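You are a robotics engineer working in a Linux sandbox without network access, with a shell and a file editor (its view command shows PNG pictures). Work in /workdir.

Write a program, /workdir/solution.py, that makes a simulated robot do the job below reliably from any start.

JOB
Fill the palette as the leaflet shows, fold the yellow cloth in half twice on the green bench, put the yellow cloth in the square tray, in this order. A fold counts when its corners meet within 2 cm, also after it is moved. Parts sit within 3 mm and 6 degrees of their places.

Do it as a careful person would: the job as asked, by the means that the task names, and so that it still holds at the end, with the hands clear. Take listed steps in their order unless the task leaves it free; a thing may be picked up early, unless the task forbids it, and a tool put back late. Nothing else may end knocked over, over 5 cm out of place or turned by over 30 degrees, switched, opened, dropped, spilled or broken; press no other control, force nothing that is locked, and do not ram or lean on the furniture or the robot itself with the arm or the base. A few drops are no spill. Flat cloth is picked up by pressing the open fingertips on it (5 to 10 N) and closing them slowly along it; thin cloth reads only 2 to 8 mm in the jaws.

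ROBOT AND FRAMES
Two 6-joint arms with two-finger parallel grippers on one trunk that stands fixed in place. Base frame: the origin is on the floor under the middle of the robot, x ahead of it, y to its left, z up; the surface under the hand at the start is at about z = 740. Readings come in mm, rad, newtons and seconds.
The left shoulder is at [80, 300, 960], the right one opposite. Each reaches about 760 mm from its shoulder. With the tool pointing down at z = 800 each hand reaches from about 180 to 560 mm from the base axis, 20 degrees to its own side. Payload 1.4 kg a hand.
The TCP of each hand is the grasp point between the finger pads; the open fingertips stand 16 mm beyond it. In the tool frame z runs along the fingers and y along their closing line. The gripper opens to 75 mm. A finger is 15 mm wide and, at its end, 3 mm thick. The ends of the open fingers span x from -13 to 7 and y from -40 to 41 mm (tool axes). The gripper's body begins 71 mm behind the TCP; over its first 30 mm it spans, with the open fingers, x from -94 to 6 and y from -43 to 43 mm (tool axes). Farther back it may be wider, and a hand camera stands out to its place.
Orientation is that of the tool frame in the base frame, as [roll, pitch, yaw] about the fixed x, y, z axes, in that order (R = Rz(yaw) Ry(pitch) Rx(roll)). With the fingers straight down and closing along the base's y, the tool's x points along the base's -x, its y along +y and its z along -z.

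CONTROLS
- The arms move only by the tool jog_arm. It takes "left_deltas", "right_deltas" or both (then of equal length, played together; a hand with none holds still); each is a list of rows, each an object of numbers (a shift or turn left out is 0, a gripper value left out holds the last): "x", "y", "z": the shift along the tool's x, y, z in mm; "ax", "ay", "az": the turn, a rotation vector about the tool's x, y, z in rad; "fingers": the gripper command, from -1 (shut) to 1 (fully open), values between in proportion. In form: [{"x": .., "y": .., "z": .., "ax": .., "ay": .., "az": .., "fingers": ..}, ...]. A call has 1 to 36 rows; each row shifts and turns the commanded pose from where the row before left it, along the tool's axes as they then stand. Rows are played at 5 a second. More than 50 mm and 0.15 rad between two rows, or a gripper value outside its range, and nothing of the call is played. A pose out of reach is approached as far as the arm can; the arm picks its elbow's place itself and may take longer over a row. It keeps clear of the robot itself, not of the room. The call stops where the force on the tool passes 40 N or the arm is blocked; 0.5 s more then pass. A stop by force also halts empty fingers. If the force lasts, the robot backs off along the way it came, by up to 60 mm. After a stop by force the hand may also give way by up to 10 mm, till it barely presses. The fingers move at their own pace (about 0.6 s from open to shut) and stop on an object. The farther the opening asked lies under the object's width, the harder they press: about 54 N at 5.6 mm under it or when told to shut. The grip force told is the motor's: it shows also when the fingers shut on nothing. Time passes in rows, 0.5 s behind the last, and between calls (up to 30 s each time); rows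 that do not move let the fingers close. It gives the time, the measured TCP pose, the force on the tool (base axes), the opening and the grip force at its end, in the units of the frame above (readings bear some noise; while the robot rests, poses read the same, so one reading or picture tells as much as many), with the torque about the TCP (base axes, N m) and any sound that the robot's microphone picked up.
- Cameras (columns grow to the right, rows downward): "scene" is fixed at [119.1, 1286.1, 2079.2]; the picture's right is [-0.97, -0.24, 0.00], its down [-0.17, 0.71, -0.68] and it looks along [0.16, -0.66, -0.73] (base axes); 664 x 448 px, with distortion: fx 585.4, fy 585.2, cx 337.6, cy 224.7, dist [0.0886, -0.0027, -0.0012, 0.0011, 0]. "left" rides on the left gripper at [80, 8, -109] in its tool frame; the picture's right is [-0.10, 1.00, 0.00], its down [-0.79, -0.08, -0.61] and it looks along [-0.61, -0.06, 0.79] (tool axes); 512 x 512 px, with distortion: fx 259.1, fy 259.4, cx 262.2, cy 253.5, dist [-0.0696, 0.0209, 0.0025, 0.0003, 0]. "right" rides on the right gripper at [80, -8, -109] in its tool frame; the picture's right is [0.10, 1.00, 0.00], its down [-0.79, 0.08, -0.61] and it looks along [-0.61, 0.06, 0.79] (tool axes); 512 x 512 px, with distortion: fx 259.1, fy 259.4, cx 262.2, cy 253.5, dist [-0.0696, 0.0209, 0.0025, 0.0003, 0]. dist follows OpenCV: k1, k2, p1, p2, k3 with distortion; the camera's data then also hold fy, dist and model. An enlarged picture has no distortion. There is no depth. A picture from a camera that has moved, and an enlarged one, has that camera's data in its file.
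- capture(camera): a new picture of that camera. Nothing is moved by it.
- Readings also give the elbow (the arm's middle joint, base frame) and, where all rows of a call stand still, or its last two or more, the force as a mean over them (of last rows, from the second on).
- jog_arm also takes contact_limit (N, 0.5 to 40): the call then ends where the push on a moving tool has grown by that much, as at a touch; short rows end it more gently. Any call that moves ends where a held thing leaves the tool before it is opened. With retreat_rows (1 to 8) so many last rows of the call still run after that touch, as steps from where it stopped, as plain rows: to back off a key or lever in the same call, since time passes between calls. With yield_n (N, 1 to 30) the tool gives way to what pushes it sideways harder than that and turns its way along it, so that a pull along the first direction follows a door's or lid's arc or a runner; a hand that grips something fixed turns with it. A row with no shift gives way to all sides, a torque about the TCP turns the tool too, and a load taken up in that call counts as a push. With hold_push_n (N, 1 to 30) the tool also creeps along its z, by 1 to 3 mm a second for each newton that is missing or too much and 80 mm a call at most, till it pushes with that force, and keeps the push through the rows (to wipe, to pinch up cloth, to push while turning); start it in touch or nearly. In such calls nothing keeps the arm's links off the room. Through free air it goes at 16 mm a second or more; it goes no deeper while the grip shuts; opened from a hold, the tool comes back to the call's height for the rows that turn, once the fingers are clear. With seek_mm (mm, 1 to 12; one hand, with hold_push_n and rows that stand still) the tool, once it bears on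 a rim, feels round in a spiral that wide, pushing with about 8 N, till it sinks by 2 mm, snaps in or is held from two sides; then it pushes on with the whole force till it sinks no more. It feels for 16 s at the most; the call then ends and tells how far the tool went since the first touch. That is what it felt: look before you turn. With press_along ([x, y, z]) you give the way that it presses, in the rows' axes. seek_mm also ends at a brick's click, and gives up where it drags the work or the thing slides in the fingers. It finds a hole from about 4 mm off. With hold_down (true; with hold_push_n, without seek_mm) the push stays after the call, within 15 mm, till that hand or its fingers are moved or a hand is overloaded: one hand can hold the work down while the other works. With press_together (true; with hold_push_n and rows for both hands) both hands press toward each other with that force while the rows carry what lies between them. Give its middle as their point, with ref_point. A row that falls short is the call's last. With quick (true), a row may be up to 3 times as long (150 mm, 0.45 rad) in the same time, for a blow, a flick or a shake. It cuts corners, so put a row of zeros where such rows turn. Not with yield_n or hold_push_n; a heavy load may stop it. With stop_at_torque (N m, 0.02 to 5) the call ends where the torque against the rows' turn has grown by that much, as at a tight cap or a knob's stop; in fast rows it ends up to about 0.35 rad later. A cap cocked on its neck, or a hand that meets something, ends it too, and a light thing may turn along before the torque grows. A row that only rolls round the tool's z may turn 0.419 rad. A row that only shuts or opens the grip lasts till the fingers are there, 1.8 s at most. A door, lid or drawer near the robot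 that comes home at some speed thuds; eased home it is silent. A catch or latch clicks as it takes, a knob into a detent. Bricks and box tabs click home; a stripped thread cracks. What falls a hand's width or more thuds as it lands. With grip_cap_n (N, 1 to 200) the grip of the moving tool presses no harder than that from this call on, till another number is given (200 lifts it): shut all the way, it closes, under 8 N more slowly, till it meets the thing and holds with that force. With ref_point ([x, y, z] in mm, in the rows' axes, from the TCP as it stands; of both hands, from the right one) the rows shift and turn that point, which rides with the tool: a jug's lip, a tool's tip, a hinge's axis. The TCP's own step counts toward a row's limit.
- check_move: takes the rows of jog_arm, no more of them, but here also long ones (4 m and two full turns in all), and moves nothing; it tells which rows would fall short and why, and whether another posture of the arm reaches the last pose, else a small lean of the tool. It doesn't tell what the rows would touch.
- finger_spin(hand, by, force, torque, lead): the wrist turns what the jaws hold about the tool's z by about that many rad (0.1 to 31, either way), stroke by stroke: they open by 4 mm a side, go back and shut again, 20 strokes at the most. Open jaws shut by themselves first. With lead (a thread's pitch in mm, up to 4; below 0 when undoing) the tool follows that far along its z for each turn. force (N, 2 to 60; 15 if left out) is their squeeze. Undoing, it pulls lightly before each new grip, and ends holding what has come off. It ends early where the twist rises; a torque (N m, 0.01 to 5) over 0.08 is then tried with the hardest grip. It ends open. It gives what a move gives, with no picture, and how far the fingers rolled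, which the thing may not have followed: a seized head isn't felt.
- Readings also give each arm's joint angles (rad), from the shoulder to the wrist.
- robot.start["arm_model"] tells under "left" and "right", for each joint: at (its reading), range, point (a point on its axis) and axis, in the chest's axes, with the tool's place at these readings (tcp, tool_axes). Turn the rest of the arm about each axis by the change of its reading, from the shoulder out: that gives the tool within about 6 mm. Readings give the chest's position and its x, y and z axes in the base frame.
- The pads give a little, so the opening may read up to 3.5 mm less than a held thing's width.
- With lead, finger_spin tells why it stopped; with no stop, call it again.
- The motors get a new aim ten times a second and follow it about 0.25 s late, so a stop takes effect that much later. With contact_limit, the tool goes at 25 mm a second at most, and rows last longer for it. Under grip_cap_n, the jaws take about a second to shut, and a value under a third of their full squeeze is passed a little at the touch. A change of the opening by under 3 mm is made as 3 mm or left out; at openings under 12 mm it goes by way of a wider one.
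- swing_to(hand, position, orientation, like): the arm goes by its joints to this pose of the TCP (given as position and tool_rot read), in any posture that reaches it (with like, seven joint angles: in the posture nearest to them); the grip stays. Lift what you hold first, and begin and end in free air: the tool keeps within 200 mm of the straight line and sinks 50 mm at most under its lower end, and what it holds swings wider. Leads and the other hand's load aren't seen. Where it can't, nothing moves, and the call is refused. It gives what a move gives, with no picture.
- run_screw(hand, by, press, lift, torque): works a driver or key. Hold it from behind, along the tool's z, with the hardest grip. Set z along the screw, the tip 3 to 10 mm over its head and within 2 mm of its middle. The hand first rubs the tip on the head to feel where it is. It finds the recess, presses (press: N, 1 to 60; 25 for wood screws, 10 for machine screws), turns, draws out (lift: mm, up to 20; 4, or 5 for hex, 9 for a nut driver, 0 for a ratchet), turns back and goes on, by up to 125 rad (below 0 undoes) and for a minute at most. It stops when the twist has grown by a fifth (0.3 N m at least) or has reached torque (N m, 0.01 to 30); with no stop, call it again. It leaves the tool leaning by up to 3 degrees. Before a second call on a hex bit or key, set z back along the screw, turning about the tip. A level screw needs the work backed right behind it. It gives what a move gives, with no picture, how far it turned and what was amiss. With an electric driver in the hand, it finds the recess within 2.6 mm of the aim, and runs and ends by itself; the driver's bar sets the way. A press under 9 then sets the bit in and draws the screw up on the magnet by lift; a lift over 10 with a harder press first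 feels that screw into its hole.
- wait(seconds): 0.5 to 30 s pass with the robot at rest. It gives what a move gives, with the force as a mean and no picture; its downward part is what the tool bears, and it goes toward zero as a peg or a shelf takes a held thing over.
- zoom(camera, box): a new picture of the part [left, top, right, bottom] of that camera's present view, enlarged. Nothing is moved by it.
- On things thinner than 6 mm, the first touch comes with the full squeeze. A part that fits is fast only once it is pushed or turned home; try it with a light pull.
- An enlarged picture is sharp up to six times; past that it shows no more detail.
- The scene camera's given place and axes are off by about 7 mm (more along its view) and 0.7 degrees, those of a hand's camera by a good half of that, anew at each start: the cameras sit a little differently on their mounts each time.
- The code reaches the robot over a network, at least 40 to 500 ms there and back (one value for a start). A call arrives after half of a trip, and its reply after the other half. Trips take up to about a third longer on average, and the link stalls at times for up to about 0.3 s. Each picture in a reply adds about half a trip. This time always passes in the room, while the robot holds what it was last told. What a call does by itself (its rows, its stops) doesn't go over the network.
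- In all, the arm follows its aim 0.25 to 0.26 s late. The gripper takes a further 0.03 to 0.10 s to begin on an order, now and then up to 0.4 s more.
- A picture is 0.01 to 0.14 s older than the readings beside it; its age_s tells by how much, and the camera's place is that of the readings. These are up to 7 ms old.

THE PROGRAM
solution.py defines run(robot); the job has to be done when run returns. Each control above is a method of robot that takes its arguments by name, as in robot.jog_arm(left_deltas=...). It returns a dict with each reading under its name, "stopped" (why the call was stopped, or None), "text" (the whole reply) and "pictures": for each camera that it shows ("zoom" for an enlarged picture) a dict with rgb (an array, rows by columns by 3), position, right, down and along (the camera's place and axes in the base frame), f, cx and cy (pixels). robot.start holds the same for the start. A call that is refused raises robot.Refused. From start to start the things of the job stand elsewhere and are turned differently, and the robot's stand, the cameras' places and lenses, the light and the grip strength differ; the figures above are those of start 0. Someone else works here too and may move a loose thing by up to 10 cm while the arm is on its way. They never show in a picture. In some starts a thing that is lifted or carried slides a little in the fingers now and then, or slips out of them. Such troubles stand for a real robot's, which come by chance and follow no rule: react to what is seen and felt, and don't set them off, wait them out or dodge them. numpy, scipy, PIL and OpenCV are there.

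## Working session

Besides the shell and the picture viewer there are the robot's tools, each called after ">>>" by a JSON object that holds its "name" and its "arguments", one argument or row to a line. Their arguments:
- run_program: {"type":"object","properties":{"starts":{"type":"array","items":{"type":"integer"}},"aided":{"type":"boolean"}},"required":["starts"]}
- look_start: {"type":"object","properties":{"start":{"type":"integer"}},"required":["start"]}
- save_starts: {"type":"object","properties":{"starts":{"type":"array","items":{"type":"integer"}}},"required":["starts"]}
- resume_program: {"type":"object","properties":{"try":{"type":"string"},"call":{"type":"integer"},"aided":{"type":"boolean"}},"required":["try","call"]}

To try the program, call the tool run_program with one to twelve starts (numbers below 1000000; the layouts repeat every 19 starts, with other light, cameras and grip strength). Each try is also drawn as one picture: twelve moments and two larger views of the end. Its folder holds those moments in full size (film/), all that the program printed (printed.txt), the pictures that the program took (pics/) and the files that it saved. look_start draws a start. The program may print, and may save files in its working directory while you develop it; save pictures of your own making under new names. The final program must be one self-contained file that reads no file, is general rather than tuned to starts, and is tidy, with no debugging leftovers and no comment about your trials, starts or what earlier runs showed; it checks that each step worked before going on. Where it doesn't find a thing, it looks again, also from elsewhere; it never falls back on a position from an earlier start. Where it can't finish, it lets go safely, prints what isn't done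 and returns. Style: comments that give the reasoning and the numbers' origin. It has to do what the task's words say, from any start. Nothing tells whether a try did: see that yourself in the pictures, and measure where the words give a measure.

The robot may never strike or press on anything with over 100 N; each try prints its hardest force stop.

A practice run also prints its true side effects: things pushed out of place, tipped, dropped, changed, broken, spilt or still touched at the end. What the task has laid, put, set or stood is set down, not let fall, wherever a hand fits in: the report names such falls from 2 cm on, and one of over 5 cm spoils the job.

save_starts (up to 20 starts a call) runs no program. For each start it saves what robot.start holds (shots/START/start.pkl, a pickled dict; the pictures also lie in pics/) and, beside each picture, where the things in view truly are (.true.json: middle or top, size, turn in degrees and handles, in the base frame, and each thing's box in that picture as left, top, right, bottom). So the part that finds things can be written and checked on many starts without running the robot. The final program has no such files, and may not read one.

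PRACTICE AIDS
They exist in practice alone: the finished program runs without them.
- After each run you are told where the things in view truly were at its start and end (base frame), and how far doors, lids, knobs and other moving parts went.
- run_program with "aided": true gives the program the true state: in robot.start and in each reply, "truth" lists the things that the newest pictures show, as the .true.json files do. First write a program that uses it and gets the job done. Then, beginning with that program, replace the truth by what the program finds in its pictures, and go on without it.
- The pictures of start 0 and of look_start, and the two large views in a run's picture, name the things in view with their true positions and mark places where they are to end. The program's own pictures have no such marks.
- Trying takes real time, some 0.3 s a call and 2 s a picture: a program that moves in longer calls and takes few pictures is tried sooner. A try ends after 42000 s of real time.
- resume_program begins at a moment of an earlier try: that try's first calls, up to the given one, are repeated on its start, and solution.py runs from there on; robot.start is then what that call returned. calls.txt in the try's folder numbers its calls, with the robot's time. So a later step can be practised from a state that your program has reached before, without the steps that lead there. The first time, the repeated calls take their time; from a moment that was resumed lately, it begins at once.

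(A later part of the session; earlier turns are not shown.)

```bash
cd /workdir && sed -n 248,293p src/70_fold.py && cat src/35_bench.py
```

```text
        self.carry(half, *[(hem + way * along, up) for along, up in ((60, 275), *stations)], step=45, quick=True)

    def lay_out(self, half, way):
        """Lays all of the hanging cloth down, and lets go; a far hem is kept within easy reach."""
        hem = self.place[0] - SIDE / 2 if way > 0 else min(self.place[0] + SIDE / 2, 565)
        self.swing(half, hem, way, (190, 150), (250, 65))
        self.carry(half, (hem + way * 280, 30), step=30)
        report('  laid')  #dev
        self.used = [tips_of(arm.pose) for arm in self.rig.arms]
        self.let_go(self.rig.arms)

    def peel(self, arm, length):
        """Draws the held near corner up and outward, till the edge that showed as `length` has unrolled; takes its other corner."""
        rig, other, start = self.rig, self.rig.other(arm), at_height(tips_of(arm.pose), BENCH)
        out = np.clip(2 * (SIDE - length) - 55, 50, 170)  # a fold rolls half as far as its upper layer goes
        # The last step lets the end of the edge sink back onto the bench.
        rig.move(arm, *[arm.within_reach(on_tips(start + [x, arm.side * y, up], hand_down(-arm.side * 1.27, lean)))
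                        for x, y, up, lean in ((10, 0, 70, 0.15), (35, out, 185, 0.3), (35, out + 40, 125, 0.35))], step=25)
        guess = at_height(tips_of(arm.pose), BENCH) - [25, arm.side * 220, 0]
        rig.move(other, leaning(other, guess + [30, other.side * 40, 130], 0.0), opening=JAW)
        tips = [tip for tip in tips_in(rig.look(other, guess, 280)) if norm(tip.point - guess) < 110 and tip.inward @ level(arm.side * np.pi / 4) > 0.5]
        report('  peeled'); note('   guess', guess, [(tip.point, round(tip.doubt, 1)) for tip in tips], 'log', len(LOG) - 1); scene_at(rig, guess + [120, 0, 0], 550)  #dev
        tip = min(tips, key=lambda tip: tip.doubt + norm(tip.point - guess) / 40, default=None)
        if tip is None or not self.take({other: Hold(End(at_height(tip.point, BENCH), tip.inward, 1, tip.doubt < 3.5), arm.side * np.pi / 4)}):
            raise Disturbed("no second corner comes out of the cloth")

    def take_near_edge(self):
        """Takes the near edge by its two corners, if the cloth lies about open; tells whether it did."""
        rig, frame = self.rig, self.cloth.frame()
        corners = {arm: self.cloth.corner_near(point, 55) for arm, point in zip(rig.arms, (frame[3], frame[0]))}
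        corners = {arm: corner for arm, corner in corners.items() if corner and corner.doubt < 3}
        if self.cloth.area < 0.58 * SIDE ** 2:
            return False
        line = corners[rig.right].point - corners[rig.left].point if len(corners) == 2 else unit(frame[0] - frame[3]) * 250

        def hold(arm, inward):
            return Hold(End(corners[arm].point, inward, 1, True, corners[arm].height), -arm.side * np.pi / 4)

        if abs(norm(line) - SIDE) < 20:
            return self.take({arm: hold(arm, level(heading(line) + np.pi / 2 - arm.side * np.pi / 4)) for arm in rig.arms})
        # One side is rolled under or pleated. The end of that fold looks like a corner, but stands higher and grips thicker.
        for arm in sorted(corners, key=lambda arm: corners[arm].height + 2 * corners[arm].doubt):
            rig.move(rig.other(arm), above(rig.other(arm)), parked(rig.other(arm)))
            if self.take({arm: hold(arm, corners[arm].inward)}):
                if arm.width < ONE_LAYER:
                    self.peel(arm, norm(line))


# ------------------------------------------------------------------ the bench

# Under white light the bench has a hue of 85 to 110 degrees and a saturation near 0.18; board
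# and tray have 30 to 35 and 0.4 to 0.55, the cloth 37 to 50 (60 in a glare) and 0.6 or more.
TIPS = np.array([1.0, 0.0, 16.0])  # the middle of the fingertips' ends, in tool axes


def hue_and_saturation(colour):
    hsv = cv2.cvtColor(np.asarray(colour, np.float32).reshape(-1, 1, 3), cv2.COLOR_RGB2HSV).reshape(np.shape(colour))
    return hsv[..., 0], hsv[..., 1]


def materials(view):
    """Masks of the bench's green, of wood and of the cloth's yellow."""
    hue, saturation = hue_and_saturation(blur(view.colour, 0.7))
    clear = view.clear_of_hand()
    green = (hue > 62) & (hue < 135) & (saturation > 0.085) & (saturation < 0.32)
    yellow = (hue < 64) & (saturation > np.interp(hue, [33, 38, 50], [1.0, 0.55, 0.38]))
    wood = (hue > 27) & (hue < 42) & (saturation > 0.25) & (saturation < 0.66) & ~yellow
    return green & clear, wood & clear, yellow & clear


def depth_inside(mask, cell):
    """How far (mm) each cell of a mask lies from its edge."""
    return cv2.distanceTransform(mask.astype(np.uint8), cv2.DIST_L2, cv2.DIST_MASK_PRECISE) * cell


def largest_part(mask):
    labels, count = ndimage.label(mask)
    return labels == np.bincount(labels.ravel(), minlength=2)[1:].argmax() + 1


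def on_tips(point, R):
    """The TCP pose that puts the fingertips at a point."""
    return pose(point - R @ TIPS, R)


def tips_of(T):
    return apply(T, TIPS)


class Bench:
    """Maps of the bench, from pictures that both hands take from high above it."""

    grid = Grid((100, -600), (860, 760), 3.0)

    def __init__(self, views, palette):
        self.views, grid = views, self.grid
        votes = np.zeros((5,) + grid.shape)
        for view in views:
            green, wood, yellow = materials(view)
            # At half a pan's height, a cell is free air if bench or board shows behind it.
            for index, (mask, height) in enumerate([(green, 0), (wood, 9), (yellow, 5), (green | wood, 14), (view.clear_of_hand(), 14)]):
                votes[index] += view.from_above(mask, grid, BENCH + height)
        green, self.wood, yellow, free = votes[:4] > 0.5 * np.maximum(votes[4], 1)
        self.bare = ndimage.binary_opening(votes[0] > 0.5, iterations=2)
        self.cloth = largest_part(ndimage.binary_opening(yellow, iterations=2))
        self.to_cloth = depth_inside(~self.cloth, grid.cell)
        points = grid.points(PALETTE_TOP)
        local = apply(inverse(palette), points)
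        self.palette = within(local[..., 0], local[..., 1], np.add(PALETTE_HALF, 4))
        x, y = points[..., 0], points[..., 1]
        self.near = np.percentile(np.where(green, x, np.inf).min(1)[green.any(1)], 30)
        self.right_end = np.percentile(np.where(green, y, np.inf).min(0)[green.any(0)], 30)
        # All else that stands there is either large, as the leaflet and the shelves are, or may be a pan.
        standing = ~free & ~self.palette & (self.to_cloth > 6)
        solid = depth_inside(depth_inside(~standing, grid.cell) < 7, grid.cell) > 40
        self.large = depth_inside(~solid, grid.cell) < 36
        self.small = standing & ~self.large & (x > self.near)
        self.far = ndimage.minimum_filter1d(np.where(self.large & (x > 450), x, x.max()).min(1), 11)

    def has_room(self, points):
        """Whether points are clear of what stands at the back; the leaflet leans back by 0.73 mm a mm."""
        far = np.interp(points[:, 1], self.grid.low[1] + np.arange(len(self.far)) * self.grid.cell, self.far)
        return np.all(points[:, 0] < far + 0.6 * (points[:, 2] - BENCH))

    def allows(self, arm, T, floor=BENCH + 30, margin=0.05, opening=JAW):
        """Whether the arm reaches T, with the hand's body above `floor` and all of the hand in free room."""
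        body = apply(T, hand_points(opening)[4:])
        return body[:, 2].min() > floor and hand_is_clear(arm, T, BENCH - 25, margin, opening) and self.has_room(body)


def survey(rig, palette):
    """Looks over the whole bench with both hands, near to far, and parks them."""
    views = []
    rig.move_both({arm: [above(arm)] for arm in rig.arms}, opening=JAW)
    for x, z, lean in ((250, 1020, 0.0), (380, 1000, 0.15), (460, 1020, 0.42)):
        rig.move_both({arm: [pose([x, y, z], hand_down(0, lean))] for arm, y in zip(rig.arms, (330, -180))})
        views += [rig.look(arm) for arm in rig.arms]
    rig.move(rig.right, parked(rig.right))
    return Bench(views, palette)


def above(arm, height=BENCH + 130, T=None):
    """A pose, or the present one, raised till the fingertips are at a height; far out it also draws back."""
    low = arm.goal if T is None else T
    T = shifted(low, UP * max(0, height - tips_of(low)[2]))
    while arm.slack(T) < 0.02 and norm(T[:2, 3] - arm.base[:2]) > 300:
        T = shifted(T, -5 * level(heading(T[:3, 3] - arm.base)))
    return T if arm.slack(T) >= 0 else arm.within_reach(low)


def draw_back(rig):
    """Raises both hands, and takes those that are near the middle out toward their own sides."""
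    rig.move_both({arm: [above(arm, BENCH + 100)] for arm in rig.arms})
    rig.move_both({arm: [above(arm, BENCH + 130, shifted(arm.goal, [0, arm.side * max(0, 200 - arm.side * arm.goal[1, 3]), 0]))] for arm in rig.arms})


def hover(rig, bench, arm, point, distance, turn=0.0):
    """Brings a hand's camera to look at a point from as steeply above as it gets; tells whether it could."""
    outward = heading(point - arm.base)
    for lean in np.arange(0, 0.9, 0.08):
        for yaw in (turn, turn + 0.9, turn - 0.9, 1.7, -1.7):
            T = camera_on(arm, hand_down(outward + yaw, lean, outward), point, distance, (0, -0.55))
            if tips_of(T)[2] > BENCH + 70 and bench.allows(arm, T, BENCH + 90, 0.08):
                rig.move(arm, above(arm, min(tips_of(T)[2], BENCH + 100)), T)
                return True
    return False


def leaning(arm, tips, yaw, margin=0.08):
    """The fingertips at a point, the hand turned to `yaw` and leant outward no more than the reach needs."""
    for lean in np.arange(0, 1.5, 0.05):
        T = on_tips(tips, hand_down(yaw, lean, heading(tips - arm.base)))
        if arm.slack(T) > margin:
            return T
    raise Disturbed("a point is out of reach")


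def yaw_of(T):
    return heading(np.cross(T[:3, 1], UP))


def stances(bench, arm, tips, across):
    """The poses with the fingertips on a point and the jaws closing along a heading, each with its cost."""
    for yaw in (across - np.pi / 2, across + np.pi / 2):
        for lean in np.arange(-0.49, 0.71, 0.07):
            T = on_tips(tips, hand_down(yaw, lean))
            if bench.allows(arm, T, BENCH + 25, 0.07) and arm.slack(shifted(T, UP * 35)) > 0.02:
                yield abs(lean) + 0.2 * abs(arm.joints(T)[5]), T


def stance(bench, arm, tips, across):
    return min(stances(bench, arm, tips, across), key=lambda each: each[0], default=(0, None))[1]


def eased(arm, T):
    """A stance, leant about its closing line till the arm has room to press and to lift there."""
    for lean in sorted(np.arange(-6, 7) * 0.05, key=abs):
        leant = on_tips(tips_of(T), T[:3, :3] @ rot_y(lean))
        if min(arm.slack(shifted(leant, UP * up)) for up in (-5, 25)) > 0.04:
            return leant
    raise Disturbed("a point is out of reach")


def pitched(T, way, angle):
    """A pose turned about its fingertips, so that the hand leans toward a level direction."""
    return on_tips(tips_of(T), rot(np.cross(UP, way) * angle) @ T[:3, :3])


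def tilt_for(step, opening):
    """The tilt at which one fingertip stands `step` mm lower than the other; by 0.17 rad the cloth is caught."""
    return min(np.arctan2(step, opening + 3), 0.17)


def pinch(rig, arm, T, opening, force, way=None, step=0.0):
    """Presses the open fingertips on cloth from close above, and shuts them slowly along it.

    A level hand takes only the top layer. To take all layers at a rim that is `step` mm thick, the
    outer finger is kept that much lower, on the bench, and ploughs `way` toward the inner one.
    """
    way = level(heading(T[:3, 1])) if way is None else way
    T = pitched(T, -way, tilt_for(step, opening))
    rig.move(arm, shifted(T, UP * 10), step=20, opening=opening)
    rig.settle({arm: shifted(T, UP * 10)}, 1.5, 3)
    rig.play({arm: [shifted(T, -UP * 2)]}, step=6)
    down, forward, axis = np.array([-UP, way * (step > 0), np.cross(way, UP)]) @ T[:3, :3]

    def press(widths, turns):
        rows = [row(forward * go / 2, axis * turn, width) for width, turn, go in zip(widths, turns, -np.diff(widths, prepend=widths[0]))]
        return rig.send({arm: rows}, hold_push_n=force, press_along=down.tolist(), ref_point=TIPS.tolist())

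    press([opening] * 7, [0] * 7)  # the soft joints take two seconds to build up the push, and tilt the hand as they do
    for _ in range(3):
        widths = [opening, *np.linspace(opening, 0, int(opening / 4) + 1), 0]  # the jaws mangle steps under 3 mm
        tilt = np.arcsin(arm.pose[2, 1] * np.sign(arm.pose[:3, 1] @ way))
        stopped = press(widths, np.diff([tilt] + [tilt_for(step, width) for width in widths]))
        # The robot takes a ridge that shifts in the jaws for a thing that it has lost, and stops.
        if "left the tool" not in (stopped or ""):
            break
        opening = arm.width
    arm.opening, arm.aim = 0, arm.read


def levers(arm, T):
    """How far (mm) the fingertips go for a rad of each joint."""
    q = arm.motors_for(T)
    return np.array([tips_of(arm.forward(q + turn)) - tips_of(arm.forward(q)) for turn in np.eye(6) * 1e-4]) / 1e-4


def bearing(arm, T, force):
    """The pose to command, so that the soft joints hold the hand at T while its fingertips bear on something with a force."""
    return arm.true_of(arm.forward(arm.motors_for(T) + levers(arm, T) @ force / 1000 / STIFFNESS))


def shove(rig, arm, T, opening, step):
    """Takes all layers at a rim: the inner finger stands just over them, while the outer one shoves them in along the bench.

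    T is the level stance, with the tool's y toward the inner finger, which is kept `step` mm higher than
    the outer one. Gives the fingertips' height as read on the bench.
    """
    way = level(heading(T[:3, 1]))

    def stand(width, floor):
        tilt = tilt_for(step, width)
        tips = at_height(tips_of(T) + way * (opening - width) / 2, floor + tilt * (width / 2 + 3))
        return pitched(on_tips(tips, T[:3, :3]), -way, tilt)

    rig.move(arm, stand(opening, BENCH + 14), step=20, opening=opening)
    rig.settle({arm: stand(opening, BENCH + 14)}, 1.5, 3)
    force = -UP * DEV_N
    rig.play({arm: [stand(opening, BENCH + 4), bearing(arm, stand(opening, BENCH), force)]}, step=6, loaded=True)
    floor = BENCH + (tips_of(arm.pose) - tips_of(stand(opening, BENCH)))[2]
    # The wrist gives 3 to 6 mm to a newton, so the finger's friction has to be commanded along with its way.
    force = force + way * DEV_N * DEV_MU
    for widths in np.array_split(np.linspace(opening, 0, int(opening / 4) + 1), 3):  # the jaws mangle steps under 3 mm
        rig.play({arm: [bearing(arm, stand(max(width, 4), floor), force) for width in widths]}, opening=widths, loaded=True)
        goal = stand(arm.width, floor)
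        give = levers(arm, goal)[:, :2].T / STIFFNESS @ levers(arm, goal)[:, :2] / 1000
        force[:2] += np.clip(0.7 * np.linalg.solve(give, (tips_of(goal) - tips_of(arm.pose))[:2]), -1.5, 1.5)
        note('    shove w', arm.width, 'off', tips_of(arm.pose) - tips_of(goal), 'tilt %.3f %.3f' % (arm.pose[2, 1], goal[2, 1]), 'force', force, arm.force); DEV_LOOK(rig, arm)  #dev
    rig.fingers([arm], 0, 2)
    rig.play({arm: [shifted(arm.pose, UP * 8)]}, step=10)
    return floor


def draw_cloth_aside(rig, bench, height):
    """Takes the cloth where it is widest, and draws it to a bare place away from the pans."""
    grid, points = bench.grid, bench.grid.points(BENCH)
    middle = points[np.unravel_index(depth_inside(bench.cloth, grid.cell).argmax(), grid.shape)]
    taken = depth_inside(bench.bare | (bench.to_cloth < 12), grid.cell) < 12
    # A hidden pan most likely lies under the cloth's side that is toward the palette.
    cost = 2.0 * taken + (bench.to_cloth < 35) * np.clip(0.3 + (points[..., 1] - middle[1]) / 100, 0, 1.5)
    moves = []
    for by in (length * level(angle) for length in (70, 100, 130) for angle in np.arange(0, 2 * np.pi, 0.25)):
        for arm in rig.arms:
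            if norm((middle + by - arm.base)[:2]) < 540 and 270 < (middle + by)[0] < 510:
                moves.append((grid.sample(cost, points[bench.cloth] + by).mean() + norm(middle - arm.base) / 5000, arm, by))
    _, arm, by = min(moves, key=lambda move: move[0], default=(0, None, None))
    T = arm and stance(bench, arm, middle, heading(cv2.PCACompute(points[bench.cloth], None)[1][0]) + np.pi / 2)
    if T is None:
        raise Disturbed("the hand can't get at the cloth")
    note('aside', arm.name, middle, by)  #dev
    rig.move(rig.other(arm), above(rig.other(arm)), parked(rig.other(arm)))
    rig.move(arm, above(arm), above(arm, BENCH + 90, T), opening=55)
    pinch(rig, arm, T, 55, 5.0)
    rig.play({arm: [leaning(arm, middle + share * by + UP * z, yaw_of(T)) for share, z in ((0, height), (1, height), (1, 12))]}, step=25)
    rig.fingers([arm], 55)
    rig.move(arm, above(arm), parked(arm))
```

```bash
cd /workdir && cat src/10_base.py && cat exp/cl.py
```

```text
import cv2
import numpy as np
from scipy import ndimage
from scipy.optimize import least_squares
from scipy.spatial.transform import Rotation

# Lengths are in mm and angles in rad. A pose is a 4 x 4 matrix in the base frame.
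DEG = np.pi / 180
UP = np.array([0.0, 0.0, 1.0])
BENCH = 740.0  # height of the bench top; the calibration takes it as its datum


class GiveUp(Exception):
    """A step can't be done."""


class Disturbed(Exception):
    """A move didn't run as planned; the step has to look again and start over."""


# ------------------------------------------------------------------ geometry

def rot_x(a):
    c, s = np.cos(a), np.sin(a)
    return np.array([[1, 0, 0], [0, c, -s], [0, s, c]])


def rot_y(a):
    c, s = np.cos(a), np.sin(a)
    return np.array([[c, 0, s], [0, 1, 0], [-s, 0, c]])


def rot_z(a):
    c, s = np.cos(a), np.sin(a)
    return np.array([[c, -s, 0], [s, c, 0], [0, 0, 1]])


def rot(vector):
    return cv2.Rodrigues(np.array(vector, float))[0]


def rot_vector(R):
    return Rotation.from_matrix(R).as_rotvec()


def pose(p=(0, 0, 0), R=np.eye(3)):
    T = np.eye(4)
    T[:3, :3], T[:3, 3] = R, p
    return T


def inverse(T):
    return pose(-T[:3, :3].T @ T[:3, 3], T[:3, :3].T)


def apply(T, points):
    return np.asarray(points, float) @ T[:3, :3].T + T[:3, 3]


def shifted(T, by):
    return pose(T[:3, 3] + by, T[:3, :3])


def norm(v):
    return np.linalg.norm(v, axis=-1)


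def unit(v):
    v = np.asarray(v, float)
    return v / np.maximum(norm(v), 1e-9)[..., None]


def heading(v):
    return np.arctan2(v[1], v[0])


def level(angle):
    """The level unit vector with that heading."""
    return np.array([np.cos(angle), np.sin(angle), 0.0])


def wrap(angle):
    return (angle + np.pi) % (2 * np.pi) - np.pi


def at_height(xy, z):
    return np.array([xy[0], xy[1], z], float)


def hand_down(yaw, lean=0.0, toward=None):
    """Fingers down with the camera looking along `yaw`, then leant so that they point `toward` a heading."""
    toward = yaw if toward is None else toward
    return rot_z(toward) @ rot_y(-lean) @ rot_z(yaw - toward) @ rot_y(np.pi)


# ------------------------------------------------------------------ the arms

# Link lengths of robot.start["arm_model"], brought to zero angles. Joints: base yaw, three
# parallel pitches, wrist yaw, roll. The left arm is the mirror image of the right one.
UPPER_ARM, FOREARM, WRIST, SHOULDER_OUT = 264.0, np.array([-60.0, 0, 245.0]), 74.0, 20.0
WRIST_TO_TCP = np.array([44.0, 0, 166.3])
# The joints' ranges. The arm is straight at an elbow angle of 0.24 rad; near that it jitters and may flip.
JOINT_LOW = np.array([-2.5, -1.53, 0.45, -1.53, -1.53, -2.05])
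JOINT_HIGH = np.array([2.5, 2.05, 3.05, 1.53, 1.53, 2.05])
ROW_MM, ROW_RAD, CALL_ROWS = 45.0, 0.135, 36  # just inside the limits of jog_arm
ROW_JOINT = 0.16  # what a joint follows in one row without falling behind
STIFFNESS = np.array([80, 80, 80, 10, 10, 10.0])  # N m/rad, from the torque that is read for a joint's lag
JAW = 75.0
# What the calibration expects of an arm (see Arm.set_errors), and the spread about it.
USUAL_ERRORS = np.r_[np.zeros(6), np.array([0.3, 0.1, 0.9]) * DEG, np.zeros(9)]
ERROR_SPREAD = np.r_[np.array([0.7, 0.6, 0.6, 2.0, 2.0, 3.0, 0.3, 0.3, 0.3]) * DEG,
                     np.full(3, 4.0), np.full(3, 0.4 * DEG), np.full(3, 4.0)]


def hand_points(opening):
    """Outermost points of a hand (tool axes): four of the fingertips, then finger roots, camera and wrist motors."""
    tip, root = opening / 2 + 2.5, max(43, opening / 2 + 30)
    return np.array([[x, side * y, z] for x, y, z in
                     [(6, tip, 16), (-4, tip, 16), (10, root, -68), (-94, root, -68), (98, 22, -95), (98, 22, -130),
                      (-95, 45, -170), (5, 45, -170), (-95, 45, -280), (5, 45, -280)] for side in (-1, 1)], float)


class Arm:
    """Kinematics of one arm, and the map between the poses that are read and the true ones."""

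    def __init__(self, name, start):
        self.name = name
        self.side = 1 if name == "left" else -1
        self.base = np.array([60.0, 300.0 * self.side, 960.0])
        self.update(start)
        self.aim = self.read                # the commanded pose, in the terms of the readings
        self.opening = self.width           # the commanded opening
        self.given_mount = inverse(self.read) @ camera_pose(start["pictures"][name])
        self.white_balance = np.ones(3, np.float32)
        self.set_errors(USUAL_ERRORS)
        self.lens = View(start["pictures"][name], self)

    def update(self, reply):
        turn = Rotation.from_euler("xyz", reply[self.name + "_tool_rot"]).as_matrix()
        self.read = pose(reply[self.name + "_position"], turn)
        self.width = reply[self.name + "_gripper_width"]
        self.force = np.array(reply[self.name + "_ft_force"])

    def set_errors(self, errors):
        """Six joint zero errors, three sags, the camera's shift and turn, and the TCP's error amid its work space."""
        self.errors = errors
        middle = self.joints(pose(self.base + [330, 0, -160], hand_down(0)))
        self.offset = errors[15:18] + (self.forward(middle) - self.forward(middle + self.bend(middle)))[:3, 3]
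        self.mount = pose(self.given_mount[:3, 3] + errors[9:12], rot(errors[12:15]) @ self.given_mount[:3, :3])

    def bend(self, q):
        """How far the links stand from their motors: a zero error, and a sag that grows with the lever."""
        upper, fore, hand = np.sin(q[1]), np.sin(q[1] + q[2] - 0.24), np.sin(q[1] + q[2] + q[3])
        levers = [0, upper + 0.6 * fore + 0.2 * hand - 0.8, fore + 0.3 * hand - 0.9, hand, 0, 0]
        return self.errors[:6] + np.r_[0, self.errors[6:9], 0, 0] * levers

    def forward(self, q):
        pitch = np.cumsum(q[1:4])
        wrist = (rot_y(pitch[0]) @ UP * UPPER_ARM + rot_y(pitch[1]) @ FOREARM
                 + rot_y(pitch[2]) @ UP * WRIST + [SHOULDER_OUT, 0, 0])
        R = rot_z(q[0]) @ rot_y(pitch[2]) @ rot_x(q[4]) @ rot_z(q[5])
        return pose(self.base + rot_z(q[0]) @ wrist + R @ WRIST_TO_TCP, R)

    def joints(self, T):
        """The elbow-up joint angles of a pose; too far away, they are those of the straight arm."""
        wrist = T[:3, 3] - T[:3, :3] @ WRIST_TO_TCP - self.base
        yaw = heading(wrist)
        M = rot_z(-yaw) @ T[:3, :3]
        pitch = np.arctan2(M[0, 2], M[2, 2]) % (2 * np.pi)
        out = norm(wrist[:2]) - SHOULDER_OUT - WRIST * np.sin(pitch)
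        up = wrist[2] - WRIST * np.cos(pitch)
        fore = norm(FOREARM)
        bow = np.arccos(np.clip((out ** 2 + up ** 2 - UPPER_ARM ** 2 - fore ** 2) / (2 * UPPER_ARM * fore), -1, 1))
        shoulder = np.arctan2(out, up) - np.arctan2(fore * np.sin(bow), UPPER_ARM + fore * np.cos(bow))
        elbow = bow + np.arctan2(-FOREARM[0], FOREARM[2])
        return np.array([yaw, shoulder, elbow, pitch - shoulder - elbow,
                         -np.arcsin(np.clip(M[1, 2], -1, 1)), np.arctan2(M[1, 0], M[1, 1])])

    def true_of(self, read):
        q = self.joints(read)
        return shifted(self.forward(q + self.bend(q)), self.offset)

    def motors_for(self, T):
        q = self.joints(shifted(T, -self.offset))
        return q - self.bend(q - self.bend(q))

    def read_of(self, T):
        return self.forward(self.motors_for(T))

    def slack(self, T):
        """How far (rad) the nearest joint is from its end at a true pose; below 0 it is out of reach."""
        q = self.joints(shifted(T, -self.offset))
        both = np.array([q, q - self.bend(q)])  # the links have their stops, the motors their ranges
        # Near the straight arm, the elbow turns about three times as fast as the other joints.
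        return min((both - JOINT_LOW).min(), (JOINT_HIGH - both).min(), (q[2] - JOINT_LOW[2]) / 3)

    def within_reach(self, T):
        """A waypoint in free air, or the nearest that the joints allow."""
        if self.slack(T) > 0.02:
            return T
        q = np.clip(self.joints(shifted(T, -self.offset)), JOINT_LOW + 0.12, JOINT_HIGH - 0.12)
        return shifted(self.forward(q), self.offset)

    @property
    def pose(self):
        return self.true_of(self.read)

    @property
    def goal(self):
        """The true pose that the present command stands for."""
        return self.true_of(self.aim)

    def between(self, start, q_end, share):
        """A straight line for the TCP, with the turn of a move by joints, which never winds the wrist up."""
        q_start = self.joints(start)
        by_joints = self.forward(q_start + share * (q_end - q_start))
        straight = pose((1 - share) * start[:3, 3] + share * self.forward(q_end)[:3, 3], by_joints[:3, :3])
        for part in np.linspace(1, 0, 11):
            T = shifted(by_joints, part * (straight[:3, 3] - by_joints[:3, 3]))
            q = self.joints(T)
            if np.all(q > JOINT_LOW) and np.all(q < JOINT_HIGH):
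                break
        return T


class Rig:
    """The robot: moves in true poses, and pictures with true camera poses."""

    def __init__(self, robot):
        self.robot = robot
        self.left, self.right = Arm("left", robot.start), Arm("right", robot.start)
        self.arms = (self.left, self.right)
        self.moved = False

    def other(self, arm):
        return self.right if arm is self.left else self.left

    def take(self, reply):
        for arm in self.arms:
            arm.update(reply)
        return reply

    def wait(self, seconds=0.5):
        self.take(self.robot.wait(seconds=seconds))

    def rest(self):
        """Waits till the hands stand still. Once they were seen to swing, one calm reading may be chance."""
        needed = int(self.moved)
        for _ in range(12):
            if needed == 0:
                break
            before = [arm.read for arm in self.arms]
            self.wait()
            gone = max(norm(arm.read[:3, 3] - T[:3, 3]) for arm, T in zip(self.arms, before))
            needed = needed - 1 if gone < 0.5 else 1 + (gone > 1.5)
        self.moved = False

    def send(self, rows, **options):
        """Plays rows ({arm: list}); gives why they were stopped, or None."""
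        self.moved = True
        for first in range(0, len(next(iter(rows.values()))), CALL_ROWS):
            deltas = {arm.name + "_deltas": part[first:first + CALL_ROWS] for arm, part in rows.items()}
            reply = self.take(self.robot.jog_arm(**deltas, **options))
            if reply["stopped"] or "out of reach" in reply["text"]:
                return reply["stopped"] or "the hand fell short"
        return None

    def play(self, paths, step=ROW_MM, opening=None, loaded=False, **options):
        """Moves the arms together through true poses ({arm: [poses]}), `step` mm a row at most.

        `opening` holds for the whole move, or is a list with one for each pose. `loaded` tells
        that the hands are meant to end held back by something.
        """
        aims, openings = {arm: [arm.aim] for arm in paths}, []
        for index, ends in enumerate(zip(*paths.values())):
            if any(arm.slack(T) < 0 for arm, T in zip(paths, ends)):
                raise Disturbed("a pose is out of reach")
            goals = [arm.motors_for(T) for arm, T in zip(paths, ends)]
            count = 1
            while True:
                legs = [[aims[arm][-1]] + [arm.between(aims[arm][-1], q, (i + 1) / count) for i in range(count)]
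                        for arm, q in zip(paths, goals)]
                steps = [inverse(a) @ b for leg in legs for a, b in zip(leg, leg[1:])]
                turns = [np.abs(np.diff([arm.joints(T) for T in leg], axis=0)).max() for arm, leg in zip(paths, legs)]
                excess = max(max(norm(d[:3, 3]) / step, norm(rot_vector(d[:3, :3])) / ROW_RAD) for d in steps)
                excess = max(excess, min(max(turns) / ROW_JOINT, 30 / count)) / (3 if options.get("quick") else 1)
                if excess <= 1:
                    break
                count = int(np.ceil(count * excess))
            for arm, leg in zip(paths, legs):
                aims[arm] += leg[1:]
            openings += [opening[index] if np.ndim(opening) else opening] * count
        rows = {arm: [] for arm in aims}
        for arm, chain in aims.items():
            for a, b, width in zip(chain, chain[1:], openings):
                arm.opening, d = arm.opening if width is None else width, inverse(a) @ b
                rows[arm].append(row(d[:3, 3], rot_vector(d[:3, :3]), arm.opening))
        stopped = self.send(rows, **options)
        for arm, chain in aims.items():
            # The robot doesn't tell its command, and shifts it at stops and after pressing. In free
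            # air the tool rests within 5 mm of it, so the readings draw the belief back.
            miss = inverse(chain[-1]) @ arm.read
            share = 1.0 if stopped else 0.0 if loaded else 1.0 if norm(miss[:3, 3]) > 7 else 0.4
            arm.aim = chain[-1] @ pose(share * miss[:3, 3], rot(share * rot_vector(miss[:3, :3])))
        return stopped

    def move_both(self, paths, **options):
        stopped = self.play(paths, **options)
        if stopped:
            raise Disturbed(stopped)

    def move(self, arm, *path, **options):
        self.move_both({arm: list(path)}, **options)

    def settle(self, goals, within=1.5, tries=4):
        """Takes out what the joints' friction leaves between the hands and their poses ({arm: pose})."""
        for _ in range(tries):
            off = {arm: [T] for arm, T in goals.items() if norm(T[:3, 3] - arm.pose[:3, 3]) > within}
            if not off:
                return
            for arm in off:
                arm.aim = arm.read
            self.move_both(off)

    def fingers(self, arms, opening, rows=1, **options):
        """Brings the jaws to an opening, evenly over so many rows."""
        steps = {arm: [{"fingers": finger_command(w)} for w in np.linspace(arm.opening, opening, rows + 1)[1:]] for arm in arms}
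        for arm in arms:
            arm.opening = opening
        return self.send(steps, **options)

    def look(self, arm, point=None, span=None):
        """A picture of a hand's camera; with a point, enlarged so that it is `span` mm wide there."""
        self.rest()  # a picture is older than the pose that comes with it
        if point is None:
            picture = self.robot.capture(camera=arm.name)["pictures"][arm.name]
        else:
            local = apply(inverse(arm.pose @ arm.mount), point)
            half = np.clip(span / 2 * arm.lens.focal[0] / norm(local), 43, 255)
            middle = np.clip(arm.lens.pixels(local), half, 512 - half)
            box = [int(v) for v in (*(middle - half), *(middle + half))]
            picture = self.robot.zoom(camera=arm.name, box=box)["pictures"]["zoom"]
        arm.read = camera_pose(picture) @ inverse(arm.given_mount)
        return View(picture, arm)


def finger_command(opening):
    return float(np.clip(2 * opening / JAW - 1, -1, 1))


def row(shift, turn, opening):
    return dict(zip(("x", "y", "z", "ax", "ay", "az", "fingers"), map(float, [*shift, *turn, finger_command(opening)])))


def camera_pose(picture):
    axes = np.column_stack([picture["right"], picture["down"], picture["along"]])
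    return pose(picture["position"], Rotation.from_matrix(axes).as_matrix())
def report(tag):
    C=own(); t=TRUTH['yellow cloth']; D=sorted(norm(C[i]-C[j]) for i in range(4) for j in range(i))
    note(tag,C.astype(int).tolist(),'d',np.round(D).astype(int),t['lies_open'],t['top_z'])
    return D
def DEV_PANS(points):
    return np.any([norm(points[...,:2]-t['centre'][:2])<18 for k,t in TRUTH.items() if 'paint' in k],axis=0)
def see(F,mid):
    F.cloth=c=see_cloth(F.rig,mid); f=c.frame(); report('SEEN')
    note('  area %.2f'%(c.area/SIDE**2),c.whole,norm(f-np.roll(f,1,0)),'call',F.rig.robot.calls,'log',len(LOG),'t',F.rig.robot.time)
    for k in c.corners: note('    ',k.point[:2],'h %.0f doubt %.1f true %.0f'%(k.height,k.doubt,norm(own()[:,:2]-k.point[:2]).min()))
    return c
import json
RNG=np.random.default_rng(START+1000*int(os.path.basename(os.getcwd())[:3]) if START>=0 else 0)
def DEV_PINCH(layers,corner):
    o,w=[[(-6,42),(8,32),(8,44)],[(-10,46),(8,40)],None,[(-12,62),(8,50)]][layers-1][RNG.integers(3 if layers==1 else 2)]
    return o,w,float(RNG.choice([5,9]))
def DEV_TRIAL(arm,corner,point,inward,**k):
    C=own(); s=np.sign(arm.pose[:3,1]@inward) or 1; H=apply(inverse(arm.pose),C)*[1,s,1]; H=H[np.argsort(norm(H))][:k['layers']]
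    k=dict(k,tag=TAG[0],arm=arm.name[0],x=point[0],y=point[1],doubt=corner.doubt,w1=arm.width,log=len(LOG)-1)
    k={a:(round(float(b),1) if not isinstance(b,str) else b) for a,b in k.items()}; k['held']=H.round().astype(int).tolist()
    print(json.dumps(k),file=open('trials.txt','a')); note('  pinch',k['arm'],k['outer'],k['open'],k['force'],'w',k['w0'],k['w1'],k['held'])
class TrueCorner:
    def __init__(s,p,mid): s.point=at_height(p,BENCH); s.inward=unit(at_height(mid-p,0)); s.height=0; s.doubt=0
def true_flat():
    C=own(); S=norm(C-np.roll(C,1,0)); m=C.mean(0)
    if S.min()<275 or TRUTH['yellow cloth']['lies_open']<0.92 or C[:,2].max()>756: return None
    C=sorted(C,key=lambda c:heading(c-m))
    return [TrueCorner(c,m) for c in C] if abs(heading(C[1]-C[0]))<0.3 else None
```

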